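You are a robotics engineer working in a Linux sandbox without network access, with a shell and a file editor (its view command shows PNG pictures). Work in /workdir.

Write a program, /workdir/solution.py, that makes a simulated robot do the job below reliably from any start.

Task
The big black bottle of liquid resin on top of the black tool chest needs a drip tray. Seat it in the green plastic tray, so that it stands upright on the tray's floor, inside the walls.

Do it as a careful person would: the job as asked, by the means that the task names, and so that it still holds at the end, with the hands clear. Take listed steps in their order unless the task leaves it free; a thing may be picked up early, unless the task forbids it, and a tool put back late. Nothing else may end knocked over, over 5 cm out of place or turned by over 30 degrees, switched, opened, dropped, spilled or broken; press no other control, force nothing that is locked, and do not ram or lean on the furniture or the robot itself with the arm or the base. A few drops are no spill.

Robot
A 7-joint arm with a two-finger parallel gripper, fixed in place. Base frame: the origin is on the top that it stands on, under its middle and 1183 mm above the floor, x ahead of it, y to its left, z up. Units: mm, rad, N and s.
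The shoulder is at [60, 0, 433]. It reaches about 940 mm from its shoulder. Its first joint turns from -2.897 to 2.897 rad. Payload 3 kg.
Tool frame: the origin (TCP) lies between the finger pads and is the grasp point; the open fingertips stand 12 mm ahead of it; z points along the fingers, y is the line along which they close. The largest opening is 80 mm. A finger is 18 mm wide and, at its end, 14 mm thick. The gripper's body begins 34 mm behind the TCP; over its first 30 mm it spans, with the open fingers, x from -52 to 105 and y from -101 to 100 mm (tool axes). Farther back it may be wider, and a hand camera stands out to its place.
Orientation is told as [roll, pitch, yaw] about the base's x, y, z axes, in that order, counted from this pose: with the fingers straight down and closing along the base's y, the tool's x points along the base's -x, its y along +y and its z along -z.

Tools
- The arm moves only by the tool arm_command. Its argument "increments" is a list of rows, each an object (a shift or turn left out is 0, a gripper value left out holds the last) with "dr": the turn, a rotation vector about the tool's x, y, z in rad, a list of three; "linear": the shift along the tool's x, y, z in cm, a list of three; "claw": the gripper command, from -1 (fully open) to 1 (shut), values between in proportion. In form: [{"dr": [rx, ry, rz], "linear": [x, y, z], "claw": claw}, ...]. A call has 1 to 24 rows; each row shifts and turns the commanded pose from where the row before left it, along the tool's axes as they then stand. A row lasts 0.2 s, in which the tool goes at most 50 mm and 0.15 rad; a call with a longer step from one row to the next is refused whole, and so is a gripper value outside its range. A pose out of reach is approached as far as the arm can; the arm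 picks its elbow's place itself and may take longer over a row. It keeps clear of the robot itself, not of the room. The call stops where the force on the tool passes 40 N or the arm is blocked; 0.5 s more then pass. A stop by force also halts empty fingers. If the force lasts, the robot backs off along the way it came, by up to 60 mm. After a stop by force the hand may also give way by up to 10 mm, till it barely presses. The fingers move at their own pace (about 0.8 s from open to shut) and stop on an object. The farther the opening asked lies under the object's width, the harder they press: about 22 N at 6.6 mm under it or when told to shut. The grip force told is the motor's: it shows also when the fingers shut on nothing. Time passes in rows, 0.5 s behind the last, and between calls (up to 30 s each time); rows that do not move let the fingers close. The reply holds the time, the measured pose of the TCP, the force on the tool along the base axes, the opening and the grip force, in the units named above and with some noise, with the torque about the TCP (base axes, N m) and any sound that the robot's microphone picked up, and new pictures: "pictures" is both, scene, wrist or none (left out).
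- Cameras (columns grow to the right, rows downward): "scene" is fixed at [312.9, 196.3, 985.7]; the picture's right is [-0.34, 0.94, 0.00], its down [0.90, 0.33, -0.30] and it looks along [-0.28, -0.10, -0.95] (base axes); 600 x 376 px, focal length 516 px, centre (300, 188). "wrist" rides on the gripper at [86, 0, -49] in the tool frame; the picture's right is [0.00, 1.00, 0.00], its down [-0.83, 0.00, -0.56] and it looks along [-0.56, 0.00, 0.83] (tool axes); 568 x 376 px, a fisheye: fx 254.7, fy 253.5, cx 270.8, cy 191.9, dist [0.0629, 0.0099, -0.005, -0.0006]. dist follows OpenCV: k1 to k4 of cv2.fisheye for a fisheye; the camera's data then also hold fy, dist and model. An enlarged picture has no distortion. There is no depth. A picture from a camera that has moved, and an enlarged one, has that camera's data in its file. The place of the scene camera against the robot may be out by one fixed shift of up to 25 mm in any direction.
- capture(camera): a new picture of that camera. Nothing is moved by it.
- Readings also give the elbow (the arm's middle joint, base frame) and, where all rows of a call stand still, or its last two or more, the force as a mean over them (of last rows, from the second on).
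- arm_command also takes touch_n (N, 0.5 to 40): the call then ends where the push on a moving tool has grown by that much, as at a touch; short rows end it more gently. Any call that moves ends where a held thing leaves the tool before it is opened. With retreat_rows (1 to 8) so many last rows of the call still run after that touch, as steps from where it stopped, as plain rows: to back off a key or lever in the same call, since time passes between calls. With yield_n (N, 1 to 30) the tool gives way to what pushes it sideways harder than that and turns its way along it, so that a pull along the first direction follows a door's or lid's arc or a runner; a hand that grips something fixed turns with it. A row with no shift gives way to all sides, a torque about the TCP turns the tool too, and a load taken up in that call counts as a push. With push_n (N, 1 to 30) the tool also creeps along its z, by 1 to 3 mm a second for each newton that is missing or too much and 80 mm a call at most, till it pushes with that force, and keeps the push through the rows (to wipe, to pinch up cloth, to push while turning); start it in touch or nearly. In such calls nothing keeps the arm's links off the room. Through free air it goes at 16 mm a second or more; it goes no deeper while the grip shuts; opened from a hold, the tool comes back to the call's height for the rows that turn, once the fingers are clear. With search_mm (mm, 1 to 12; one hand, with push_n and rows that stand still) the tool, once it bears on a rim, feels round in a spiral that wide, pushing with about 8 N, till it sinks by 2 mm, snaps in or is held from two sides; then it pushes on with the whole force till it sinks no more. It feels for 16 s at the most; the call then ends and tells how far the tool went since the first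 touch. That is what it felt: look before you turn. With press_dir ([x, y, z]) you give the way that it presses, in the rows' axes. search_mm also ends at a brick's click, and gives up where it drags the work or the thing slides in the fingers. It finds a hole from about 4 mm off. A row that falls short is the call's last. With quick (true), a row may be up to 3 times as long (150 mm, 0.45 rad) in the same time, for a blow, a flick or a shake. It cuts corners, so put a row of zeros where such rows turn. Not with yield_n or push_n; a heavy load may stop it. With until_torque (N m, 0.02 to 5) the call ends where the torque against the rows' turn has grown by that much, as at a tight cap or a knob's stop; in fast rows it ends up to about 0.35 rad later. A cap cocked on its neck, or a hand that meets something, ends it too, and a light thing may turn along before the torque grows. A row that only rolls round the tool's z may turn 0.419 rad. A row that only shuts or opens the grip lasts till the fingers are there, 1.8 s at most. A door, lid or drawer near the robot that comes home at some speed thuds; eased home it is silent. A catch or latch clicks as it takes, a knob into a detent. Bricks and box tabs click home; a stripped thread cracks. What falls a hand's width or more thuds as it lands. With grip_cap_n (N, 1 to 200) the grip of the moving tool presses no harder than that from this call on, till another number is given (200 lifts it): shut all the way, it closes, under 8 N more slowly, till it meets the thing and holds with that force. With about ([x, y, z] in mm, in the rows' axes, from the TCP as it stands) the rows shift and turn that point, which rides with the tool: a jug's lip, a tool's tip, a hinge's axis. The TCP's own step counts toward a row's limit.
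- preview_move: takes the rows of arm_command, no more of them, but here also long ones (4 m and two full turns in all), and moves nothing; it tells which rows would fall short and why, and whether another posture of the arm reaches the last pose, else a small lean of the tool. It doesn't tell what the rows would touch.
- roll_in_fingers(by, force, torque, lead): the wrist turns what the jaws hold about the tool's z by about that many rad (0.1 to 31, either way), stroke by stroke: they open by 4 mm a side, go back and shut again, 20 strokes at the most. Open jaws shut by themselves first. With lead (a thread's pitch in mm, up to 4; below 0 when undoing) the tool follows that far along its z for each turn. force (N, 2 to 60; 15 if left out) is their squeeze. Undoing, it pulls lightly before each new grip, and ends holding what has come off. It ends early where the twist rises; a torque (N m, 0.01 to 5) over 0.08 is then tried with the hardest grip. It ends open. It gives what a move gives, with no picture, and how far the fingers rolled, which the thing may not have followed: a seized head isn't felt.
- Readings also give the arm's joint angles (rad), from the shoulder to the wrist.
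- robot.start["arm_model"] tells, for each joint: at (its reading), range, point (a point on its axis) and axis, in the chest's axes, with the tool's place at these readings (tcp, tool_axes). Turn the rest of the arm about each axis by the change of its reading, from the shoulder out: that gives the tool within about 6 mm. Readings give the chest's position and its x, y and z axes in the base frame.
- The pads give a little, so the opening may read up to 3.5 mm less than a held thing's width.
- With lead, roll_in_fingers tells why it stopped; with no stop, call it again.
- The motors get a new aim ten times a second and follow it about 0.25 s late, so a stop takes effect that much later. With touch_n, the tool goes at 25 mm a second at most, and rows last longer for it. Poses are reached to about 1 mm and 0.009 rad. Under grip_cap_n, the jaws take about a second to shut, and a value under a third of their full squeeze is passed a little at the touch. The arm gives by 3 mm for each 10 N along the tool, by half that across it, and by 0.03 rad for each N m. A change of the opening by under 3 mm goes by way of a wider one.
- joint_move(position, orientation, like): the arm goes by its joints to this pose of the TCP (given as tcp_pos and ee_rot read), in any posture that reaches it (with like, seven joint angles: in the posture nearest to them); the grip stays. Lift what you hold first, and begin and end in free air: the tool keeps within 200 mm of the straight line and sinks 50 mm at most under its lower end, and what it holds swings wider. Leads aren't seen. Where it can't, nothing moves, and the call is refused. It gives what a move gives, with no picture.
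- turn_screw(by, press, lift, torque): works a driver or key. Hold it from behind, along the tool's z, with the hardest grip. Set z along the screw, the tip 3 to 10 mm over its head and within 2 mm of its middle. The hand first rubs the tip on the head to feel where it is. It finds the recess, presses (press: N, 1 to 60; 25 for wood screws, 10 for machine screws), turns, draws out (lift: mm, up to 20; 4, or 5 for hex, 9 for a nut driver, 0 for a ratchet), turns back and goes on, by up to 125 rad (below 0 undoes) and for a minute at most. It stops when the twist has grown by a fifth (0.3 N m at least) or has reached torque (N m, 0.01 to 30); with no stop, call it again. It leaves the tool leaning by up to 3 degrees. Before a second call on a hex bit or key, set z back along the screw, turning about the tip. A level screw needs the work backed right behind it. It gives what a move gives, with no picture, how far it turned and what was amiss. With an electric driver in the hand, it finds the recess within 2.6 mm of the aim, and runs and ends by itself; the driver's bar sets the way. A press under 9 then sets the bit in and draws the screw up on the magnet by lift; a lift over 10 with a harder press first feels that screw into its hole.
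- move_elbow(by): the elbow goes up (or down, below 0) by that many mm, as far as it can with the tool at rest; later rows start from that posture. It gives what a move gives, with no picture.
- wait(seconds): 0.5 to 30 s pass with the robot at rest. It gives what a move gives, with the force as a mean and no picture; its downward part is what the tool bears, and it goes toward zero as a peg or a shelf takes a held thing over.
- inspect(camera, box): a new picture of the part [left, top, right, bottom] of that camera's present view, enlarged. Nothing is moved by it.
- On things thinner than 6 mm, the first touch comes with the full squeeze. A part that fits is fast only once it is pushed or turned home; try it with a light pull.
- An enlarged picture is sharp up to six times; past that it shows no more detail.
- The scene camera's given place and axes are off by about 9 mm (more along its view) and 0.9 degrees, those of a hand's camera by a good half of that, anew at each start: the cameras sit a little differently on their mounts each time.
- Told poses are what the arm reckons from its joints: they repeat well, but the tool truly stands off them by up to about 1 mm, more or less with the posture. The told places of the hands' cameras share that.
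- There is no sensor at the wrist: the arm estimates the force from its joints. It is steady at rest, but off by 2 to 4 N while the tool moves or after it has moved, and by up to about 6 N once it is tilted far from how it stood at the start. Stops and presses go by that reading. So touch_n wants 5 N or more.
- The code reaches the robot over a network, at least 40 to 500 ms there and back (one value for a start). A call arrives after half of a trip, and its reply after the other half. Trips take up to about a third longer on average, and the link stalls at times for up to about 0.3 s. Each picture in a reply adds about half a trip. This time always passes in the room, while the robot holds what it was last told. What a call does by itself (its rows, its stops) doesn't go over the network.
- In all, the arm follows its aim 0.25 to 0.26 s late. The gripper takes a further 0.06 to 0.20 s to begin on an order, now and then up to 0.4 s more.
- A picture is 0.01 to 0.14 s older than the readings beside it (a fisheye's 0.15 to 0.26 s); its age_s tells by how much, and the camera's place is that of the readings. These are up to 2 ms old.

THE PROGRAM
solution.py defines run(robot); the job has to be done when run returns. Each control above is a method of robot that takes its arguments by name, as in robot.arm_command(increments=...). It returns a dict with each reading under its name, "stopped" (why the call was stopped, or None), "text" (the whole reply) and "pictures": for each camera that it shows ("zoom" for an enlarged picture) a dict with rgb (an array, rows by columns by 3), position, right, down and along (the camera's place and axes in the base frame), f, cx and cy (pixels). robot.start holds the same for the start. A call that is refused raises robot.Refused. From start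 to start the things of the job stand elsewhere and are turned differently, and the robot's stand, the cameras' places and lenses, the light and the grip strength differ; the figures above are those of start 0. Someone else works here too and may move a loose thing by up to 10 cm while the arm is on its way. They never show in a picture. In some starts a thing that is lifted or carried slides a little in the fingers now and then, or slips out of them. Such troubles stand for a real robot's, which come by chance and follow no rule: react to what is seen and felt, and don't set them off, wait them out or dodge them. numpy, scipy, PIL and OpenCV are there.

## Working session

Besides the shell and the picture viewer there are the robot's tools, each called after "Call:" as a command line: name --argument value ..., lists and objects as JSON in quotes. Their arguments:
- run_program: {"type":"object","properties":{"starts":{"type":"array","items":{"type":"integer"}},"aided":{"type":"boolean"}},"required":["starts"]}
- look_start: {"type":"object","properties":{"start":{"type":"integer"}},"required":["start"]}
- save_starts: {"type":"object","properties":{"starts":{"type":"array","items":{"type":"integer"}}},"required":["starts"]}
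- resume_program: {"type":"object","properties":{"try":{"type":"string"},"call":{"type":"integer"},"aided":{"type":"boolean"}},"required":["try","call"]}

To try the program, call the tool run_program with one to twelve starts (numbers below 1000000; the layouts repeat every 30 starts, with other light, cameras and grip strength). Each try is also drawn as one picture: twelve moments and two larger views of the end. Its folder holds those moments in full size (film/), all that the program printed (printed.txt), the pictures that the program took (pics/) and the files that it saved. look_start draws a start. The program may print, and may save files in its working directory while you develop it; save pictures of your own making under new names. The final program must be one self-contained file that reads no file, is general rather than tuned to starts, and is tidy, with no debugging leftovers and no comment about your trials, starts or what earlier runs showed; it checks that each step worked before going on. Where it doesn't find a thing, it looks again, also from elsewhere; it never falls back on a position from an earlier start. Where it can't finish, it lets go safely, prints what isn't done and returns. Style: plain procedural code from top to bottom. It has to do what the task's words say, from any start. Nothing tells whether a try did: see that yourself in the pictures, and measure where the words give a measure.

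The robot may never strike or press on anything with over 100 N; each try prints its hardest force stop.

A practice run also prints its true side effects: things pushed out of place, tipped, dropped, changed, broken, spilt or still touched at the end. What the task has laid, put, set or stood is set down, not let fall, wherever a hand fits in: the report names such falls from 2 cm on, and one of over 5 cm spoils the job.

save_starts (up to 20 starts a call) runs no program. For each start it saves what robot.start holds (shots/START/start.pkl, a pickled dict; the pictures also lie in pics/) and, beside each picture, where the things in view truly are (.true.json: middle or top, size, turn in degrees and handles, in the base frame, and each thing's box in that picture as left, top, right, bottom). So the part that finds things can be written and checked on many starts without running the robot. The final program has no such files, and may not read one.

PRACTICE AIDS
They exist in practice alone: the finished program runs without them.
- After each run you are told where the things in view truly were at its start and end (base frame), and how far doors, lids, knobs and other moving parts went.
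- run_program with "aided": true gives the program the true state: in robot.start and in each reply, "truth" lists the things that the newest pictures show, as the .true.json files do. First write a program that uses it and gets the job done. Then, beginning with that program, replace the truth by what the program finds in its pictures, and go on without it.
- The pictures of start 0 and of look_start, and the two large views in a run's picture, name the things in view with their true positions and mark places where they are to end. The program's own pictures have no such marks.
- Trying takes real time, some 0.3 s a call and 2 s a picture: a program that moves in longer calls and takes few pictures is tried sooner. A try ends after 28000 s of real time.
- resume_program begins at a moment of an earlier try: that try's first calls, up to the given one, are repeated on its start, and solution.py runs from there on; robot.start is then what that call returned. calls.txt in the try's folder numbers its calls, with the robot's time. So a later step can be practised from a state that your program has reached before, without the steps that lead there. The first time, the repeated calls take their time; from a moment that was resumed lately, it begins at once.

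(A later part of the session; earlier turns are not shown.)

```bash
cd /workdir && ls && cat main.py
```

```text
crops.py
explore.py
geo.py
harness.py
kin.py
main.py
ov.py
pics
plantest.py
runs
sheet.py
shots
solution.py
start0
t.py
t2.py
t3.py
vis.py
"""Stand the black resin bottle upright in the green tray.

Lengths are in mm and places in the base frame, where z = 0 is the top of the tool chest.
A tool pose is (place, axes), a bottle pose is (foot, axis), a pose on the top is (x, y, yaw).
A solid is (pose on the top, boxes, radius by which the boxes are widened sideways).
The namespace `job` holds the robot, its latest readings and what has been seen so far.
"""
from itertools import product
from types import SimpleNamespace

import cv2
import numpy as np
from scipy.ndimage import map_coordinates
from scipy.optimize import least_squares
from scipy.spatial.transform import Rotation

UP = np.array([0.0, 0.0, 1.0])
FINGERS_DOWN = np.diag([-1.0, 1.0, -1.0])

# The things. The bottle is turned from a profile of (radius, height) and is held by its cap.
PROFILE = np.array([[36, 2], [36, 122.5], [33.5, 129], [19.8, 143.5], [19.8, 174.5]])
BOTTLE_RADIUS = 36.0
GRIP_HEIGHT = 158.0
CAP_OPENING = (33.0, 44.0)
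TRAY = np.array([[[-50, -80, 0], [50, 80, 3]],
                 [[-50, -80, 0], [50, -77, 41]], [[-50, 77, 0], [50, 80, 75]],
                 [[-50, -80, 0], [-47, 80, 41]], [[-50, -45, 0], [-47, 80, 75]],
                 [[47, -80, 0], [50, 80, 41]], [[47, -45, 0], [50, 80, 75]]], float)
TRAY_PLAY = np.array([47.0, 77.0]) - BOTTLE_RADIUS
PAINT = np.array([[[-24, -11, 0], [24, 11, 118]], [[-11, -24, 0], [11, 24, 118]]], float)

# The robot's own stand: plate, foot, column and camera pole.
COLUMN = np.array([60.0, 0.0, 0.0])
POLE_AZIMUTH = 2.5
PLATE = np.array([[[-200, -130, 75], [150, 215, 100]]], float)
STAND = [((0, 0, 0), PLATE, 0),
         ((0, 0, 0), np.array([[[-65, -60, 100], [95, 60, 180]]]), 35),
         ((60, 0, 0), np.array([[[-20, 0, 100], [0, 0, 500]]]), 62),
         ((-165, 168, 0), np.array([[[0, 0, 100], [0, 0, 1200]]]), 32)]
# Balls (x, y, z, radius) in the tool frame that cover the open fingers, hand, camera and wrist.
HAND = np.array([(0, side * y, z, r) for side in (-1, 1) for y, z, r in ((47, 2, 11), (54, -18, 13))]
                + [(x, y, z, 13) for x, y, z in product((-39, -10, 20), range(-88, 89, 22), (-47, -85))]
                + [(55, 0, -75, 22), (86, 0, -54, 22)] + [(0, 0, z, 50) for z in (-140, -195, -250)], float)

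WORK_RADIUS = 750.0
FREE_HEIGHT = 195.0
APPROACH = 65.0
CARRY_HEIGHTS = (100.0, 125.0, 175.0)
BOTTLE_MATCH = 0.42
TRAY_MATCH = 0.75


# ---------------------------------------------------------------- geometry

def norm(v):
    return np.linalg.norm(v, axis=-1)


def unit(v):
    return v / np.maximum(norm(v), 1e-9)[..., None]


def turn(vector):
    """The matrix of a rotation vector."""
    return cv2.Rodrigues(np.array(vector, float))[0]


def turn_vector(matrix):
    return Rotation.from_matrix(matrix).as_rotvec()


def level(angle):
    """The horizontal unit vector at this angle from the base's x."""
    return np.stack([np.cos(angle), np.sin(angle), 0 * angle], -1)


def polar(place):
    """Distance and azimuth from the robot's column; the azimuth wraps at the camera pole."""
    x, y = place[:2] - COLUMN[:2]
    return np.hypot(x, y), POLE_AZIMUTH - (POLE_AZIMUTH - np.arctan2(y, x)) % (2 * np.pi)


def tilt_of(axis):
    return np.arccos(np.clip(axis[2], -1, 1))


def to_base(pose, points):
    return points @ turn(UP * pose[2]).T + [pose[0], pose[1], 0]


def to_local(pose, points):
    return (points - np.array([pose[0], pose[1], 0])) @ turn(UP * pose[2])


def corners(pose, boxes):
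    picks = np.array(list(product((0, 1), repeat=3)))
    return to_base(pose, boxes[:, picks, (0, 1, 2)])


def rings(bottle, profile):
    """Points on circles of the given (radius, height) round the bottle's axis."""
    foot, axis = bottle
    across = level(np.linspace(0, 2 * np.pi, 20, endpoint=False))[:, :2] @ np.linalg.svd(axis[None])[2][1:]
    return np.concatenate([foot + radius * across + height * axis for radius, height in profile])


def distance(points, solids):
    """How far each point is from the nearest of the solids."""
    gaps = []
    for pose, boxes, radius in solids:
        local = to_local(pose, points)[..., None, :]
        out = np.maximum(np.maximum(boxes[:, 0] - local, local - boxes[:, 1]), 0)
        gaps.append(np.hypot(np.maximum(norm(out[..., :2]) - radius, 0), out[..., 2]).min(-1))
    return np.min(gaps, axis=0)


def climb(rate, start, spread, rounds, count):
    """Maximise rate(rows of parameters) by sampling ever closer round the best rows."""
    random = np.random.default_rng(0)
    rows = start + spread * random.normal(size=(count, len(start)))
    best = start
    for _ in range(rounds):
        rows[0] = best
        values = rate(rows)
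        elite = rows[np.argsort(-values)[:count // 6]]
        best, middle = elite[0].copy(), elite.mean(0)
        scatter = random.normal(size=(count, len(elite))) @ (elite - middle) / np.sqrt(len(elite))
        rows = (middle + best) / 2 + 1.2 * scatter
    return best, values.max()


# ---------------------------------------------------------------- pictures

def make_view(picture, mount):
    """An undistorted picture with its camera, colour masks and edge directions."""
    soft = cv2.GaussianBlur(picture["rgb"].astype(np.float32), (0, 0), 0.8)
    smooth = cv2.GaussianBlur(soft, (0, 0), 1.2)
    red, green, blue = np.moveaxis(smooth, -1, 0)
    slope = (cv2.Sobel(soft, -1, 1, 0) + 1j * cv2.Sobel(soft, -1, 0, 1)) @ np.float32([[.3, -.2], [.5, .2], [.2, 0]])
    power = (np.abs(slope) ** 2).sum(-1)
    return mounted({
        "told_eye": np.array(picture["position"], float),
        "told_axes": np.array([picture["right"], picture["down"], picture["along"]], float).T,
        "f": picture["f"], "centre": np.array([picture["cx"], picture["cy"]]) - 0.5,
        "greenness": soft[..., 1] - soft[..., 0],
        "green": (green - red > 0.3 * green + 3) & (green - blue > 0.4 * (green - red)),
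        "teal": (green - red > 0.4 * green + 6) & (np.abs(green - blue) < 0.3 * (green - red)),
        "black": (smooth.max(-1) < 140) & (np.ptp(smooth, axis=-1) < 8 + 0.3 * smooth.max(-1)),
        # Squaring doubles the angle, so that dark-to-light and light-to-dark edges count alike.
        "edges": (slope ** 2).sum(-1) / (cv2.GaussianBlur(power, (0, 0), 2) + 3 * np.median(power) + 1),
    }, mount)


def mounted(view, mount):
    """The view with its camera shifted and turned (in its own axes) from where it was told to be."""
    return dict(view, eye=view["told_eye"] + view["told_axes"] @ mount[:3], axes=view["told_axes"] @ turn(mount[3:]))


def project(view, points):
    seen = (points - view["eye"]) @ view["axes"]
    return seen[..., :2] * (view["f"] / np.maximum(seen[..., 2:], 5)) + view["centre"]


def pixels_at(padded, spots):
    """Values of an image that has been padded by one pixel; the padding stands for all outside."""
    rows, columns = padded.shape
    return padded[np.clip(spots[..., 1] + 1.5, 0, rows - 1).astype(int),
                  np.clip(spots[..., 0] + 1.5, 0, columns - 1).astype(int)]


def silhouette(view, hulls, step=1):
    """The mask, at every step-th pixel, of convex bodies that are given by their points."""
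    mask = np.zeros(view["green"][::step, ::step].shape, np.uint8)
    for points in hulls:
        cv2.fillConvexPoly(mask, cv2.convexHull(np.int32(project(view, points) * 8 / step)), 1, shift=3)
    return mask.view(bool)


def hidden_by(view, bottle=None):
    """The part of a view in which the robot's plate, or the bottle, may hide things on the top."""
    plate = np.array(list(product(*np.linspace(*PLATE[0], 8).T)))
    plate = plate[(plate - view["eye"]) @ view["axes"][:, 2] > 20]
    hulls = [plate] if len(plate) else []
    if bottle is not None:
        hulls += [rings(bottle, [(40, -3), (39, 128), (22, 146)]), rings(bottle, [(23, 143), (23, 177)])]
    return silhouette(view, hulls)


# ---------------------------------------------------------------- the tray and the paint bottle in pictures

def blob_place(view, colour, height, least_area):
    """Where the largest patch of this colour lies over the top, taken to be at this height."""
    _, _, stats, middles = cv2.connectedComponentsWithStats(view[colour].astype(np.uint8))
    for index in 1 + np.argsort(-stats[1:, cv2.CC_STAT_AREA])[:5]:
        ray = view["axes"] @ np.append((middles[index] - view["centre"]) / view["f"], 1)
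        depth = (height - view["eye"][2]) / min(ray[2], -1e-3)
        place = view["eye"] + depth * ray
        if polar(place)[0] < WORK_RADIUS and stats[index, cv2.CC_STAT_AREA] * (depth / view["f"]) ** 2 > least_area:
            return place
    return None


def overlap_rater(views, colour, boxes, bottle=None):
    """A function that tells, for poses of the boxes, how well they cover that colour in each view."""
    shown = [~hidden_by(view, bottle)[::2, ::2] for view in views]
    coloured = [view[colour][::2, ::2] & free for view, free in zip(views, shown)]

    def rate(poses):
        values = np.zeros((len(poses), len(views)))
        for row, pose in enumerate(poses):
            hulls = corners(pose, boxes)
            for k, view in enumerate(views):
                drawn = silhouette(view, hulls, 2) & shown[k]
                values[row, k] = np.count_nonzero(drawn & coloured[k]) / (np.count_nonzero(drawn | coloured[k]) + 1)
        return values
    return rate


def fit_tray(views, near, bottle=None):
    """The tray's pose that best explains the green in the views, and its overlap in the worst view."""
    rate = overlap_rater(views, "green", TRAY, bottle)
    fits = [climb(lambda poses: rate(poses).mean(1), np.array([near[0], near[1], yaw]), (18, 18, 0.4), 9, 42)
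            for yaw in np.arange(4) * np.pi / 2]
    pose = max(fits, key=lambda fit: fit[1])[0]
    return pose, rate([pose]).min()


def tray_borders(view, pose, reach):
    """Points of the tray's outline, their outward normals in the view, and where the green really ends."""
    side = [(-80, 0), (-80, 41), (-45, 41), (-45, 75), (80, 75), (80, 0), (-80, 0)]
    lines = [((x, *a), (x, *b)) for x in (-50, 50) for a, b in zip(side, side[1:])]
    lines += [((-50, *side[k]), (50, *side[k])) for k in (0, 1, 4, 5)]
    cuts = [np.linspace(a, b, int(norm(b - a) / 5)) for a, b in np.array(lines, float)]
    points, ahead = np.concatenate([c[1:-1] for c in cuts]), np.concatenate([c[2:] for c in cuts])
    spots = project(view, points)
    normals = unit(project(view, ahead) - spots)[:, ::-1] * (1, -1)
    drawn = np.pad(silhouette(view, corners(pose, TRAY)), 1)
    before, behind = pixels_at(drawn, spots + 2.5 * normals), pixels_at(drawn, spots - 2.5 * normals)
    normals[before] *= -1
    offsets = np.arange(-reach - 1, reach + 1.1, 0.25)
    probes = spots[:, None] + offsets[:, None] * normals[:, None]
    greenness = map_coordinates(view["greenness"], (probes[..., 1], probes[..., 0]), order=1, cval=np.nan)
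    drop = greenness[:, :-8] - greenness[:, 8:]
    good = (before != behind) & (drop.max(1) > 3) & ~pixels_at(np.pad(hidden_by(view), 1), spots)
    found = spots + offsets[4 + drop.argmax(1), None] * normals
    return points[good], normals[good], found[good]


def calibrate(views, pose):
    """Fit the tray's pose and the hand camera's mounting error to the tray's outline in several views."""
    start = np.r_[pose, np.zeros(6)]
    spread = np.array([100, 100, 1, 4, 4, 5, 0.005, 0.005, 0.005])

    def misfit(values, borders):
        gaps = [((project(mounted(view, values[3:]), to_base(values, points)) - found) * normals).sum(1)
                for view, (points, normals, found) in zip(views, borders)]
        return np.concatenate(gaps + [(values - start) / spread])

    values = start
    for reach in (12, 9, 6, 4, 3):
        borders = [tray_borders(mounted(view, values[3:]), values[:3], reach) for view in views]
        values = least_squares(misfit, values, loss="soft_l1", x_scale=spread, args=(borders,)).x
    return values[:3], values[3:]


def note_paint(job, view):
    """Keep track of the teal paint bottle, which has to be left standing."""
    near = blob_place(view, "teal", 65, 900)
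    if near is not None:
        rate = overlap_rater([view], "teal", PAINT)
        pose, match = climb(lambda poses: rate(poses)[:, 0], near * (1, 1, 0), (20, 20, 0), 7, 36)
        in_view = pixels_at(np.pad(np.ones_like(view["teal"]), 1), project(view, corners(pose, PAINT))).mean()
        if job.paint is None or (match > 0.5 and in_view > 0.6):
            job.paint = pose


# ---------------------------------------------------------------- the resin bottle in pictures

def edge_field(view, blur):
    """The view's edges, widened by blur pixels, levelled off at strength 1 and padded."""
    edges = cv2.GaussianBlur(np.dstack([view["edges"].real, view["edges"].imag]), (0, 0), blur)
    edges = (edges[..., 0] + 1j * edges[..., 1]) * np.hypot(blur, 1) / 1.2
    return np.pad(edges / np.maximum(np.abs(edges), 1), 1)


def outline(eye, feet, axes):
    """For many bottle poses: both ends of each piece of the outline, and whether it faces the eye."""
    height = ((eye - feet) * axes).sum(1, keepdims=True)
    aside = eye - feet - height * axes + 1e-6
    frames = np.stack([unit(aside), np.cross(axes, unit(aside)), axes], 1)
    r, h = PROFILE.T
    # Each band of the profile faces the eye where the cosine round the axis is above its limb.
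    limbs = (r[:-1] + np.diff(r) / np.diff(h) * (height - h[:-1])) / norm(aside)[:, None]
    lines, shown = [], []
    for (band, pieces), side in product(((0, 10), (2, 2), (3, 3)), (-1, 1)):
        cosine = np.clip(limbs[:, [band]], -1, 1)
        radii, heights = np.linspace(PROFILE[band], PROFILE[band + 1], pieces + 1).T
        lines.append(np.stack([radii * cosine, radii * side * np.sqrt(1 - cosine ** 2), heights + 0 * cosine], -1))
        shown.append(np.repeat(np.abs(cosine) < 1, pieces, 1))
    angles = np.linspace(0, 2 * np.pi, 21)
    body, bevel, cone, cap = (np.cos(angles[1:] - angles[1] / 2) > limbs[:, [band]] for band in range(4))
    lines += [np.broadcast_to(radius * level(angles) + z * UP, (len(feet), 21, 3)) for radius, z in PROFILE]
    shown += [body | (height < 0), body ^ bevel, bevel ^ cone, cone & cap, cap | (height > h[-1])]
    starts = np.concatenate([line[:, :-1] for line in lines], 1) @ frames + feet[:, None]
    ends = np.concatenate([line[:, 1:] for line in lines], 1) @ frames + feet[:, None]
    return starts, ends, np.concatenate(shown, 1)


def outline_match(views, fields, feet, axes):
    """For many bottle poses: the share of the outline that runs along edges in the views."""
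    match = np.zeros(len(feet))
    for (view, field), first in product(zip(views, fields), range(0, len(feet), 400)):
        part = slice(first, first + 400)
        starts, ends, shown = outline(view["eye"], feet[part], axes[part])
        starts, ends = project(view, starts), project(view, ends)
< truncated lines 335-547 >
...r middle in ("cx", "cy")]
    view = make_view(job.robot.inspect(camera="wrist", box=box)["pictures"]["zoom"], job.mount)
    note_paint(job, view)
    return view


def look_at(job, target, span, spins):
    """Views of a place from about span away, with the hand spun by each angle from camera-inward."""
    azimuth = polar(target)[1]
    views = []
    for spin in spins:
        leans = (0.6, 0.4, 0.8, 1.0) if spin == 0 else (0.0, 0.2, 0.4, 0.6, 0.8, 1.0)
        for extra, lean in product((0, 60), leans):
            axes = hand_axes(azimuth + np.pi, lean) @ turn(UP * spin)
            place = target - axes @ (job.arm.eye + (span + extra) * job.arm.gaze)
            angles = passable(job, [(place, axes)], 20, floor=FREE_HEIGHT)
            if angles is not None and travel(job, angles):
                views.append(wrist_view(job))
                break
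    return views


def places_round(job):
    """Places all round the stand to look at when a thing is missing, the nearest to the hand first."""
    hand = polar(tool_pose(job.now)[0])[1]
    return [COLUMN + 350 * level(azimuth) + 50 * UP
            for azimuth in sorted(np.arange(-3.1, 1.8, 0.8), key=lambda azimuth: abs(azimuth - hand))]


# ---------------------------------------------------------------- finding the things

def measure_tray(job, near):
    """Look at the tray from three sides, which gives its pose and calibrates the hand camera."""
    views = look_at(job, near, 340, [0])
    near = blob_place(views[0], "green", 35, 3000) if views else None
    if near is None:
        return False
    views += look_at(job, near, 290, [1.5, -1.6])
    pose, mount = calibrate(views, fit_tray(views, near)[0])
    match = overlap_rater([mounted(view, mount) for view in views], "green", TRAY)([pose])
    if len(views) < 2 or match.min() < 0.6 or match.mean() < TRAY_MATCH:
        return False
    job.tray, job.mount = pose, mount
    return True


def find_tray(job):
    for place in places_round(job):
        near = blob_place(scene_view(job), "green", 35, 1500)
        if (near is not None and measure_tray(job, near)) or measure_tray(job, place):
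            return True
    return False


def measure_bottle(job, near):
    """The bottle's pose, however it stands or lies, from two views of this place; None if it isn't there."""
    views = look_at(job, near * (1, 1, 0) + 70 * UP, 330, [-1.3, 0])
    for fallen in (False, True) if views else ():
        for bottle, _ in bottle_guesses(views, near, 220, fallen)[:1]:
            (foot, axis), match = refine_bottle(views, bottle, 3, 0.06)
            if match > BOTTLE_MATCH and tilt_of(axis) < 0.1:
                ground = 0 if foot[2] < 15 else foot[2]
                return refine_bottle(views, ((foot + 140 * axis) * (1, 1, 0) + ground * UP, UP), 3, 0)[0]
            if match > BOTTLE_MATCH:
                return foot, axis
    return None


def bottle_hints(job, near):
    """Places to look for the bottle: where it should be, what the scene camera suggests, then all round."""
    if near is not None:
        yield near
    for count, place in enumerate(places_round(job)):
        if count % 3 == 0:
            view = scene_view(job)
            guesses = bottle_guesses([view], COLUMN, WORK_RADIUS, False)
            if near is not None:
                guesses += bottle_guesses([view], near, 450, True)
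            for (foot, axis), _ in sorted(guesses, key=lambda guess: -guess[1])[:2]:
                yield foot + 80 * axis
        yield place


def find_bottle(job, near):
    for place in bottle_hints(job, near):
        bottle = measure_bottle(job, place)
        if bottle is not None:
            return bottle
    return None


def seated(job, bottle):
    foot, axis = bottle
    return tilt_of(axis) < 0.1 and abs(foot[2]) < 15 and all(np.abs(to_local(job.tray, foot)[:2]) < TRAY_PLAY + 4)


# ---------------------------------------------------------------- planning

def tray_spots(job):
    """Places on the tray's middle line that the bottle can be lowered to, the best first."""
    spots = to_base(job.tray, np.array([(0.0, y, 0) for y in (0, -10, 10, -20, 20, -30, 30)]))
    return sorted(spots, key=lambda spot: -min(bottle_gap(spot, STAND), 18))[:3]


def routes(job, start, end):
    """Level ways for the bottle's foot round the column and clear of all things, short and low ones first."""
    (r0, a0), (r1, a1) = polar(start), polar(end)
    share = np.linspace(0, 1, 2 + int(np.hypot(r1 - r0, (a1 - a0) * (r0 + r1) / 2) / 25))
    found = []
    for height, bulge in product(CARRY_HEIGHTS, range(-150, 151, 15)):
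        radii = np.maximum(r0 + (r1 - r0) * share + bulge * np.sin(np.pi * share), min(r0, r1, 190))
        feet = COLUMN + radii[:, None] * level(a0 + (a1 - a0) * share) + height * UP
        if bottle_gap(feet, obstacles(job)) > 20:
            found.append((norm(np.diff(feet, axis=0)).sum() + 3 * height, feet))
    return [feet for _, feet in sorted(found, key=lambda route: route[0])]


def carry_ways(job, start, spots):
    return [feet for spot in spots for feet in routes(job, start, spot)[:12:4]]


def plan_carry(job, ways, axes, hang, angles, gap):
    """Tool poses that take the upright bottle along one of the ways; hang is its foot in the tool frame."""
    for twist, feet in product((0, 0.4, -0.4, 0.9, -0.9, 1.5, -1.5, 2.3, -2.3), ways):
        yaws = np.array([polar(foot)[1] for foot in feet]) + np.linspace(0, twist, len(feet))
        turned = [turn(UP * (yaw - yaws[0])) @ axes for yaw in yaws]
        poses = [(foot - tool @ hang, tool) for foot, tool in zip(feet, turned)]
        lowered = [(poses[-1][0] - share * feet[-1][2] * UP, turned[-1]) for share in (0.5, 1)]
        if passable(job, lowered, gap) is not None and passable(job, poses + lowered, gap, angles) is not None:
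            return poses
    return None


def upright_grips(foot):
    """Ways to take the standing bottle by its cap: (tool poses, where its foot then is), the plainest first."""
    inward = polar(foot)[1] + np.pi
    choices = [(spin, lean) for spin in (0, 0.5, -0.5, 1, -1, 1.5, -1.5) for lean in (0, 0.2, 0.35, 0.5, 0.65, 0.8)]
    choices += [(np.pi + spin, -lean) for spin, lean in choices]
    return [([(foot + GRIP_HEIGHT * UP, hand_axes(inward + spin, lean))], foot)
            for spin, lean in sorted(choices, key=lambda choice: abs(choice[0]) + abs(choice[1]))]


def righting_grips(job, foot, axis):
    """Ways to take the fallen bottle by its cap and tip it up over the rim of its foot.

    The hand leans toward the foot by `first` and ends at `last`; what it doesn't turn, the cap
    turns between the pads. `drag` draws the foot along where there is no room behind it.
    """
    tilt, heading = tilt_of(axis), np.arctan2(axis[1], axis[0])
    ahead = level(heading)
    shares = np.linspace(0, 1, 10)
    tilts = tilt * (1 - shares)[:, None]
    to_rim = BOTTLE_RADIUS * (ahead * np.cos(tilts) - UP * np.sin(tilts))
    grips = []
    for drag in (0, 25, 50, 80, 120):
        feet = foot + to_rim[0] - to_rim + drag * shares[:, None] * ahead
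        caps = feet + GRIP_HEIGHT * (ahead * np.sin(tilts) + UP * np.cos(tilts))
        cramped = 10 - min(bottle_gap(feet[-1], obstacles(job)), 10)
        for side, first, last in product((1, -1), np.arange(-0.8, 1.1, 0.2), np.arange(-0.8, 0.9, 0.2)):
            slip = tilt - first + last
            if -0.9 < tilt - first < 1.4 and slip > -0.15:
                facing = heading + (np.pi if side > 0 else 0)
                poses = [(cap, hand_axes(facing, side * lean)) for cap, lean in zip(caps, np.linspace(first, last, 10))]
                grips.append((abs(slip) + 0.3 * abs(last) + 0.4 * abs(first) + drag / 200 + 0.4 * cramped, poses, feet[-1]))
    return [grip[1:] for grip in sorted(grips, key=lambda grip: grip[0])]


def plan_pick(job, bottle):
    """Joint angles above the cap and the tool poses from the grip on, such that the carry is possible too."""
    foot, axis = bottle
    fallen = tilt_of(axis) >= 0.1
    grips = righting_grips(job, foot, axis) if fallen else upright_grips(foot)
    spots = tray_spots(job) + ([job.home] if fallen and job.home is not None else [])
    ways = {}
    for gap, (poses, stood) in product((15, 4), grips):
        (grip, axes), (top, top_axes) = poses[0], poses[-1]
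        above = grip + UP * max(APPROACH, FREE_HEIGHT + 25 - grip[2])
        start = passable(job, [(above, axes)], gap)
        path = [(place, axes) for place in np.linspace(above, grip, 7)] + poses + [(top + 50 * UP, top_axes)]
        end = None if start is None else passable(job, path, gap, start)
        if end is not None:
            if tuple(stood) not in ways:
                ways[tuple(stood)] = carry_ways(job, stood, spots)
            if plan_carry(job, ways[tuple(stood)], top_axes, (stood - top) @ top_axes, end, gap):
                return start, poses
    return None


# ---------------------------------------------------------------- the steps; each returns what went wrong, or None

def pick_up(job, bottle):
    plan = plan_pick(job, bottle)
    if plan is None:
        return "the hand can't get at the bottle's cap"
    start, poses = plan
    if not travel(job, start):
        return "the arm did not get above the bottle"
    swing = 0.03 if len(poses) > 1 else 0
    seen, match = refine_bottle([wrist_view(job)], bottle, 4, swing)
    shift = seen[0] + GRIP_HEIGHT * seen[1] - poses[0][0]
    poses = [(place + shift, axes) for place, axes in poses]
    if match < 0.8 * BOTTLE_MATCH or norm(shift) > 12 or passable(job, poses[:1], 0, start) is None:
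        return "things have moved"
    if not follow(job, poses[:1], 25, touch_n=8) and norm(tool_pose(job.now)[0] - poses[0][0]) > 5:
        return "the hand met something on its way to the cap"
    set_claw(job, 1)
    if not CAP_OPENING[0] < job.now["gripper_width"] < CAP_OPENING[1]:
        set_claw(job, -1)
        return "the fingers did not close on the cap"
    place, axes = poses[-1]
    lifted = place + UP * max(GRIP_HEIGHT + CARRY_HEIGHTS[0] - place[2], 25)
    follow(job, poses[1:] + [(lifted, axes)], 60)
    return None if holding(job) else "the bottle slipped out while it was lifted"


def held_bottle(job, view):
    """The pose of the bottle as it now hangs in the fingers."""
    place = tool_pose(job.now)[0]
    plumb = (place - GRIP_HEIGHT * UP, UP)
    seen, match = refine_bottle([view], plumb, 4, 0.1)
    return seen if match > 0.6 * BOTTLE_MATCH else plumb


def carry(job, bottle, spots):
    """Bring the held bottle, upright, above one of the spots."""
    foot, axis = bottle
    place, axes = tool_pose(job.now)
    upright = turn(unit(np.cross(axis, UP)) * tilt_of(axis)) @ axes
    ways, angles = carry_ways(job, foot, spots), np.array(job.now["joint angles"])
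    for tool, gap in product((upright, axes), (15, 2)):
        poses = plan_carry(job, ways, tool, (foot - place) @ axes, angles, gap)
        if poses:
            arrived = follow(job, poses, 70) and norm(tool_pose(job.now)[0] - poses[-1][0]) < 8
            if not holding(job):
                return "the bottle slipped out while it was carried"
            return None if arrived else "the arm stopped short with the bottle"
    return "there is no clear way to carry the bottle"


def bring_over_tray(job):
    """Carry, look, and correct until the bottle is seen to hang over the tray's floor."""
    bottle = held_bottle(job, wrist_view(job))
    for _ in range(5):
        trouble = carry(job, bottle, tray_spots(job))
        if trouble:
            return trouble
        view = wrist_view(job)
        bottle = held_bottle(job, view)
        known = overlap_rater([view], "green", TRAY, bottle)([job.tray]).min()
        near = blob_place(view, "green", 35, 100)
        pose, match = (job.tray, 0) if near is None else fit_tray([view], near, bottle)
        if max(known, match) < 0.5:
            return "the tray isn't seen under the bottle"
        if match > known + 0.1:
            job.tray = pose
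        elif min(norm((bottle[0] - spot)[:2]) for spot in tray_spots(job)) < 5:
            return None
    return "the bottle did not come to hang over the tray"


def set_down(job):
    """Lower the bottle until it bears on something, and let go only if that is at the height of the top."""
    place, axes = tool_pose(job.now)
    near, under = (place * (1, 1, 0) + (GRIP_HEIGHT + z) * UP for z in (15, -15))
    follow(job, [(near, axes)], 25, touch_n=6)
    for _ in range(5):
        before = job.now["tcp_pos"][2]
        if not holding(job):
            return "the bottle slipped out while it was lowered"
        touched = not follow(job, [(under, axes)], 10, touch_n=6)
        if not touched or (holding(job) and before - job.now["tcp_pos"][2] < 2):
            break
    if not touched or job.now["tcp_pos"][2] > GRIP_HEIGHT + 30:
        follow(job, [(place, axes)], 50)
        return "the bottle did not come down on a floor"
    set_claw(job, -1)
    return None


def free_hand(job):
    """Get the open hand into free air; a bottle that is still held is first put back where it stood."""
    if holding(job) and job.home is not None and not carry(job, held_bottle(job, wrist_view(job)), [job.home]):
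        set_down(job)
    if holding(job):
        place, axes = tool_pose(job.now)
        follow(job, [(place * (1, 1, 0) + (GRIP_HEIGHT - 10) * UP, axes)], 20, touch_n=7)
    if job.now["gripper_width"] < 75:
        set_claw(job, -1)
    if job.now["tcp_pos"][2] < GRIP_HEIGHT + APPROACH - 5:
        rise(job, GRIP_HEIGHT + APPROACH - job.now["tcp_pos"][2])


def seat_bottle(job):
    trouble, near = None, None
    for _ in range(7):
        if not find_tray(job):
            return "the green tray wasn't found"
        bottle = find_bottle(job, near)
        if bottle is None:
            return "the resin bottle wasn't found"
        if tilt_of(bottle[1]) < 0.1 and bottle[0][2] < 15:
            job.home = bottle[0]
        trouble = pick_up(job, bottle) or bring_over_tray(job) or set_down(job)
        free_hand(job)
        near = tool_pose(job.now)[0] * (1, 1, 0)
        if trouble is None:
            bottle = measure_bottle(job, near)
            if bottle is not None and seated(job, bottle):
                return None
            trouble = "the bottle isn't seen standing in the tray"
        print("Setback:", trouble)
    return trouble


def run(robot):
    job = SimpleNamespace(robot=robot, now=robot.start, arm=read_arm(robot.start), mount=np.zeros(6),
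                          tray=None, paint=None, home=None)
    note_paint(job, make_view(robot.start["pictures"]["scene"], np.zeros(6)))
    try:
        trouble = seat_bottle(job)
    except robot.Refused as refusal:
        trouble = f"the robot refused a call ({refusal})"
        free_hand(job)
    print(f"Not done, the bottle is not seated in the tray: {trouble}." if trouble else "The bottle stands in the tray.")
```

```bash
cd /workdir && cat harness.py; ls runs; cat runs/007_start15/printed.txt; cat sheet.py
```

```text
# ======== development harness
import pickle as _pk, time as _t
np.set_printoptions(precision=2, suppress=True, linewidth=200)
_LOG = []; _TR = open("trace.txt", "w")
def _s(x):
    if isinstance(x, dict): return "view%s" % x.get("id", "")
    if isinstance(x, SimpleNamespace): return ""
    if isinstance(x, (list, tuple)): return "(" + ",".join(_s(y) for y in x[:4]) + ")"
    if isinstance(x, np.ndarray): return str(x) if x.size < 8 else "z" + str(x[:, 2]) if x.shape == (3, 3) else "arr"
    return "%.2f" % x if isinstance(x, float) else str(x)
def _wrap(name):
    f = globals()[name]
    def g(*a, **k):
        t = _t.process_time(); r = f(*a, **k)
        print(name, " ".join(_s(x) for x in a), "->", _s(r), "[%.1fs]" % (_t.process_time() - t), file=_TR, flush=True)
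        if name == "note_paint": print("   paint", a[0].paint, file=_TR)
        return r
    globals()[name] = g
for _n in "fit_tray calibrate note_paint refine_bottle bottle_guesses measure_tray measure_bottle plan_pick pick_up held_bottle carry bring_over_tray set_down travel".split():
    if _n in globals(): _wrap(_n)
_mv = make_view
def make_view(p, m):
    import inspect as _i
    v = _mv(p, m); v["id"] = len(_LOG)
    _LOG.append(dict(pic=p, mount=m.copy(), truth=_R.truth, now=_R.now, stack=[f.function for f in _i.stack()[1:8] if f.function != "g"]))
    return v
class _R:
    truth = None; now = None
    def __init__(s, r): s.r = r; s.start = r.start; s.Refused = r.Refused; _R.truth = r.start.get("truth")
    def __getattr__(s, n):
        def g(**k):
            try: r = getattr(s.r, n)(**k)
            except s.Refused as e:
                print("  REFUSED", n, e, file=_TR); print("REFUSED", n, str(e)[:150]); raise
            if r.get("pictures"):
                _R.truth = r.get("truth")
                if _R.truth: print("  truth", [(x["name"][:5], x["centre"], x["yaw"], x["tilt"]) for x in _R.truth if "bottle" in x["name"] or "bin" in x["name"]], file=_TR)
            if "tcp_pos" in r:
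                _R.now = {a: b for a, b in r.items() if a != "pictures"}
                print("  >", n, len(k.get("increments", [])), *[r.get(a) for a in ("time", "tcp_pos", "force", "gripper_width", "grasp_force", "joint angles")], (r["stopped"] or "")[:90], [l for l in r["text"].split("\n") if "sound" in l or "thud" in l or "short" in l], file=_TR, flush=True)
            return r
        return g
_run = run
def run(robot):
    try: _run(_R(robot))
    finally: _pk.dump(_LOG, open("log.pkl", "wb")); _TR.close()
002_start1
004_start8
005_start8
006_start1
006_start10
006_start11
006_start13
006_start19
006_start20
006_start26
006_start7
007_start0
007_start1
007_start15
007_start22
007_start4
007_start8
Setback: the bottle isn't seen standing in the tray
Not done, the bottle is not seated in the tray: the green tray wasn't found.
import sys,glob,cv2,numpy as np
d=sys.argv[1];pat=sys.argv[2] if len(sys.argv)>2 else '*';a=int(sys.argv[3]) if len(sys.argv)>3 else 0;n=int(sys.argv[4]) if len(sys.argv)>4 else 12
L=[]
for f in sorted(glob.glob(f'{d}/pics/{pat}.png'))[a:a+n]:
    im=cv2.imread(f);sh=im.shape;s=min(568/sh[1],376/sh[0]);im=cv2.resize(im,None,fx=s,fy=s,interpolation=cv2.INTER_AREA)
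    o=np.zeros((376,568,3),'u1');o[:im.shape[0],:im.shape[1]]=(255*(im/255.)**.6)
    cv2.putText(o,f.split('/')[-1]+str(sh[:2]),(5,20),0,.6,(0,0,255),2);L.append(o)
while len(L)%3:L.append(L[0]*0)
cv2.imwrite('/tmp/o.png',np.vstack([np.hstack(L[j:j+3]) for j in range(0,len(L),3)]))
```

```bash
cd /workdir && sed -n 285,515p main.py
```

```text
def outline(eye, feet, axes):
    """For many bottle poses: both ends of each piece of the outline, and whether it faces the eye."""
    height = ((eye - feet) * axes).sum(1, keepdims=True)
    aside = eye - feet - height * axes + 1e-6
    frames = np.stack([unit(aside), np.cross(axes, unit(aside)), axes], 1)
    r, h = PROFILE.T
    # Each band of the profile faces the eye where the cosine round the axis is above its limb.
    limbs = (r[:-1] + np.diff(r) / np.diff(h) * (height - h[:-1])) / norm(aside)[:, None]
    lines, shown = [], []
    for (band, pieces), side in product(((0, 10), (2, 2), (3, 3)), (-1, 1)):
        cosine = np.clip(limbs[:, [band]], -1, 1)
        radii, heights = np.linspace(PROFILE[band], PROFILE[band + 1], pieces + 1).T
        lines.append(np.stack([radii * cosine, radii * side * np.sqrt(1 - cosine ** 2), heights + 0 * cosine], -1))
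        shown.append(np.repeat(np.abs(cosine) < 1, pieces, 1))
    angles = np.linspace(0, 2 * np.pi, 21)
    body, bevel, cone, cap = (np.cos(angles[1:] - angles[1] / 2) > limbs[:, [band]] for band in range(4))
    lines += [np.broadcast_to(radius * level(angles) + z * UP, (len(feet), 21, 3)) for radius, z in PROFILE]
    shown += [body | (height < 0), body ^ bevel, bevel ^ cone, cone & cap, cap | (height > h[-1])]
    starts = np.concatenate([line[:, :-1] for line in lines], 1) @ frames + feet[:, None]
    ends = np.concatenate([line[:, 1:] for line in lines], 1) @ frames + feet[:, None]
    return starts, ends, np.concatenate(shown, 1)


def outline_match(views, fields, feet, axes):
    """For many bottle poses: the share of the outline that runs along edges in the views."""
    match = np.zeros(len(feet))
    for (view, field), first in product(zip(views, fields), range(0, len(feet), 400)):
        part = slice(first, first + 400)
        starts, ends, shown = outline(view["eye"], feet[part], axes[part])
        starts, ends = project(view, starts), project(view, ends)
        way = (ends - starts) @ (1, -1j)
        length = np.abs(way) + 1e-6
        along = -(pixels_at(field, (starts + ends) / 2) * way ** 2).real / length
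        match[part] += (along * shown).sum(1) / (length * shown).sum(1)
    return match / len(views)


def refine_bottle(views, bottle, shift, swing):
    """The best matching pose near this one, and its match. With no swing it stays on its level."""
    foot, axis = bottle
    across = np.linalg.svd(axis[None])[2][1:]

    def poses(rows):
        axes = unit(axis + rows[:, 3:] @ across)
        return foot + rows[:, :3] + GRIP_HEIGHT * (axis - axes), axes

    best, spread = np.zeros(5), np.array([shift, shift, shift if swing else 0, swing, swing])
    for blur, share in ((2.5, 1.0), (0.8, 0.3)):
        fields = [edge_field(view, blur) for view in views]
        best, match = climb(lambda rows: outline_match(views, fields, *poses(rows)), best, spread * share,
                            10 if swing else 6, 240 if swing else 90)
    feet, axes = poses(best[None])
    return (feet[0], axes[0]), match


def bottle_guesses(views, near, reach, fallen):
    """The few best distinct poses within reach of a place: upright ones, or leaning and lying ones."""
    step = 9.0 if fallen else 4.0
    line = np.arange(-reach, reach, step)
    grid = np.stack(np.meshgrid(line, line, 0), -1).reshape(-1, 3)
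    grid = grid[norm(grid) < reach] + near * (1, 1, 0)
    # (tilt, height of the foot): on the top, propped on the tray's wall, across the tray, on the plate.
    rests = [(0.0, 0), (0.0, 100)]
    if fallen:
        rests = [(np.pi / 2, 36), (1.35, 37), (1.1, 34), (0.85, 29), (0.6, 22), (0.3, 12), (1.85, 70), (np.pi / 2, 108)]
    blacks = [np.pad(view["black"], 1, constant_values=True) for view in views]
    fields = [edge_field(view, max(1.0, 0.4 * step * view["f"] / norm(view["eye"] - near))) for view in views]
    feet, axes = [], []
    for tilt, height in rests:
        for heading in np.linspace(0, 2 * np.pi, 1 + int(40 * np.sin(tilt)), endpoint=False):
            axis = np.sin(tilt) * level(heading) + np.cos(tilt) * UP
            places = grid - 80 * axis * (1, 1, 0) + height * UP
            places = places[distance(places + 80 * axis, STAND) > 8]
            if not fallen and height > 0:
                places = places[distance(places, STAND) < 10]
            for view, black in zip(views, blacks):
                places = places[pixels_at(black, project(view, places[:, None] + np.outer((150, 170), axis))).all(1)]
            feet.append(places)
            axes.append(np.broadcast_to(axis, places.shape))
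    feet, axes = np.concatenate(feet), np.concatenate(axes)
    match = outline_match(views, fields, feet, axes)
    guesses = []
    while len(guesses) < (8 if fallen else 3) and np.any(match > 0):
        best = match.argmax()
        guesses.append(refine_bottle(views, (feet[best], axes[best]), 0.6 * step, 0.1 if fallen else 0))
        match[norm(feet - feet[best]) + 80 * norm(axes - axes[best]) < 45] = 0
    return sorted(guesses, key=lambda guess: -guess[1])


# ---------------------------------------------------------------- the arm's reach

def read_arm(start):
    """The arm's joints in the base frame and the hand camera in the tool frame."""
    model, camera = start["arm_model"], start["pictures"]["wrist"]
    axes, origin = np.array(start["chest axes"]), np.array(start["chest position"])
    low, high = np.array(model["range"]).T
    place, tool = tool_pose(start)
    return SimpleNamespace(
        at=np.array(model["at"]), low=low + 0.04, high=high - 0.04, tcp=place, tool=tool,
        points=np.array(model["point"]) @ axes + origin, axes=unit(np.array(model["axis"]) @ axes),
        eye=(camera["position"] - place) @ tool, gaze=camera["along"] @ tool)


def tool_pose(reply):
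    return np.array(reply["tcp_pos"]), Rotation.from_euler("xyz", reply["ee_rot"]).as_matrix() @ FINGERS_DOWN


def hand_axes(heading, lean):
    """Tool axes with the camera's side toward heading and the fingers leaning that way by lean."""
    return turn(UP * (heading + np.pi)) @ turn((0, lean, 0)) @ FINGERS_DOWN


def forward(arm, angles):
    """The tool pose at these joint angles, and a point and the axis of each joint."""
    shift, axes, points, joints = np.zeros(3), np.eye(3), [], []
    for point, joint, change in zip(arm.points, arm.axes, angles - arm.at):
        points.append(axes @ point + shift)
        joints.append(axes @ joint)
        axes = axes @ turn(joint * change)
        shift = points[-1] - axes @ point
    return axes @ arm.tcp + shift, axes @ arm.tool, np.array(points), np.array(joints)


def posture(arm, pose, angles=None):
    """Joint angles for a tool pose, near the given ones or else with the elbow up; None if out of reach."""
    place, axes = pose
    if angles is None:
        azimuth = polar(place - 150 * axes[:, 2])[1]
        first = np.clip(azimuth, -2.6, 2.6)
        angles = np.array([first, 0, azimuth - first, 2.5, 0, 0.7, 0])
        rest = forward(arm, angles)[1].T @ axes
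        lowest = (arm.low[6] + arm.high[6]) / 2 - np.pi
        angles[6] = lowest + (np.arctan2(rest[1, 0] - rest[0, 1], rest[0, 0] + rest[1, 1]) - lowest) % (2 * np.pi)
    for _ in range(25):
        tcp, tool, points, joints = forward(arm, angles)
        error = np.r_[(place - tcp) / 300, cv2.Rodrigues(axes @ tool.T)[0].ravel()]
        if np.abs(error).max() < 2e-3:
            return angles
        rates = np.vstack([np.cross(joints, tcp - points).T / 300, joints.T])
        change = rates.T @ np.linalg.solve(rates @ rates.T + 1e-3 * np.eye(6), error)
        angles = np.clip(angles + change / max(1, np.abs(change).max() / 0.4), arm.low, arm.high)
    return None


def obstacles(job):
    solids = list(STAND)
    if job.tray is not None:
        solids.append((job.tray, TRAY[1:], 0))
    if job.paint is not None:
        solids.append((job.paint, np.array([[[0, 0, 0], [0, 0, 152]]]), 32))
    return solids


def clearance(job, angles, floor=0.0):
    """The least gap between the arm and the obstacles, or a level floor."""
    tcp, tool, points, _ = forward(job.arm, angles)
    middles = np.vstack([HAND[:, :3] @ tool.T + tcp, np.linspace(points[3], points[5], 5)])
    radii = np.r_[HAND[:, 3], 90, 80, 80, 75, 70]
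    return (np.minimum(distance(middles, obstacles(job)), middles[:, 2] - floor) - radii).min()


def passable(job, poses, gap, angles=None, floor=0.0):
    """The joint angles after going through these tool poses, or None where the arm can't with this gap."""
    for pose in poses:
        angles = posture(job.arm, pose, angles)
        if angles is None or clearance(job, angles, floor) < gap:
            return None
    return angles


def bottle_gap(feet, solids):
    """The least gap between the solids and the upright bottle with its foot at any of these places."""
    skin = rings((np.zeros(3), UP), [(18, 0)] + [(BOTTLE_RADIUS, z) for z in range(0, 126, 25)])
    return distance(np.reshape(feet, (-1, 1, 3)) + skin, solids).min()


# ---------------------------------------------------------------- moving and looking

def follow(job, poses, speed, **options):
    """Take the tool straight from pose to pose at speed mm/s. False if it was stopped."""
    place, axes = tool_pose(job.now)
    rows = []
    for next_place, next_axes in poses:
        swing = turn_vector(axes.T @ next_axes)
        count = 1 + int(max(norm(next_place - place), 150 * norm(swing)) / (0.2 * speed))
        for _ in range(count):
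            rows.append({"linear": ((next_place - place) @ axes / count / 10).tolist(), "dr": (swing / count).tolist()})
            axes = axes @ turn(swing / count)
        place = next_place
    for first in range(0, len(rows), 24):
        job.now = job.robot.arm_command(increments=rows[first:first + 24], **options)
        if job.now["stopped"]:
            return False
    return True


def rise(job, by, speed=70):
    place, axes = tool_pose(job.now)
    return follow(job, [(place + by * UP, axes)], speed)


def set_claw(job, claw):
    job.now = job.robot.arm_command(increments=[{"claw": claw}, {}, {}])


def holding(job):
    return job.now["grasp_force"] > 5 and job.now["gripper_width"] > 20


def travel(job, goal):
    """Take the empty hand through free air to these joint angles. False if it did not get there."""
    start = np.array(job.now["joint angles"])
    tucked = [np.array([q[0], -0.6, q[2], 2.6, 0, 1.25, q[6]]) for q in (start, goal)]
    gap = min(12, clearance(job, start, FREE_HEIGHT) - 3, clearance(job, goal, FREE_HEIGHT) - 3)
    for route in ([start, goal], [start, tucked[0], goal], [start, tucked[1], goal], [start, *tucked, goal]):
        legs = list(zip(route, route[1:]))
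        if all(clearance(job, angles, FREE_HEIGHT - 10) >= gap for a, b in legs for angles in np.linspace(a, b, 25)):
            break
    else:
        return False
    for a, b in legs:
        for angles in np.linspace(a, b, 2 + int(np.abs(b - a)[:4].sum() / 1.6))[1:]:
            place, axes = forward(job.arm, angles)[:2]
            orientation = Rotation.from_matrix(axes @ FINGERS_DOWN).as_euler("xyz")
            try:
                job.now = job.robot.joint_move(position=place.tolist(), orientation=orientation.tolist(),
                                               like=angles.tolist())
            except job.robot.Refused:
                return False
            if job.now["stopped"]:
```

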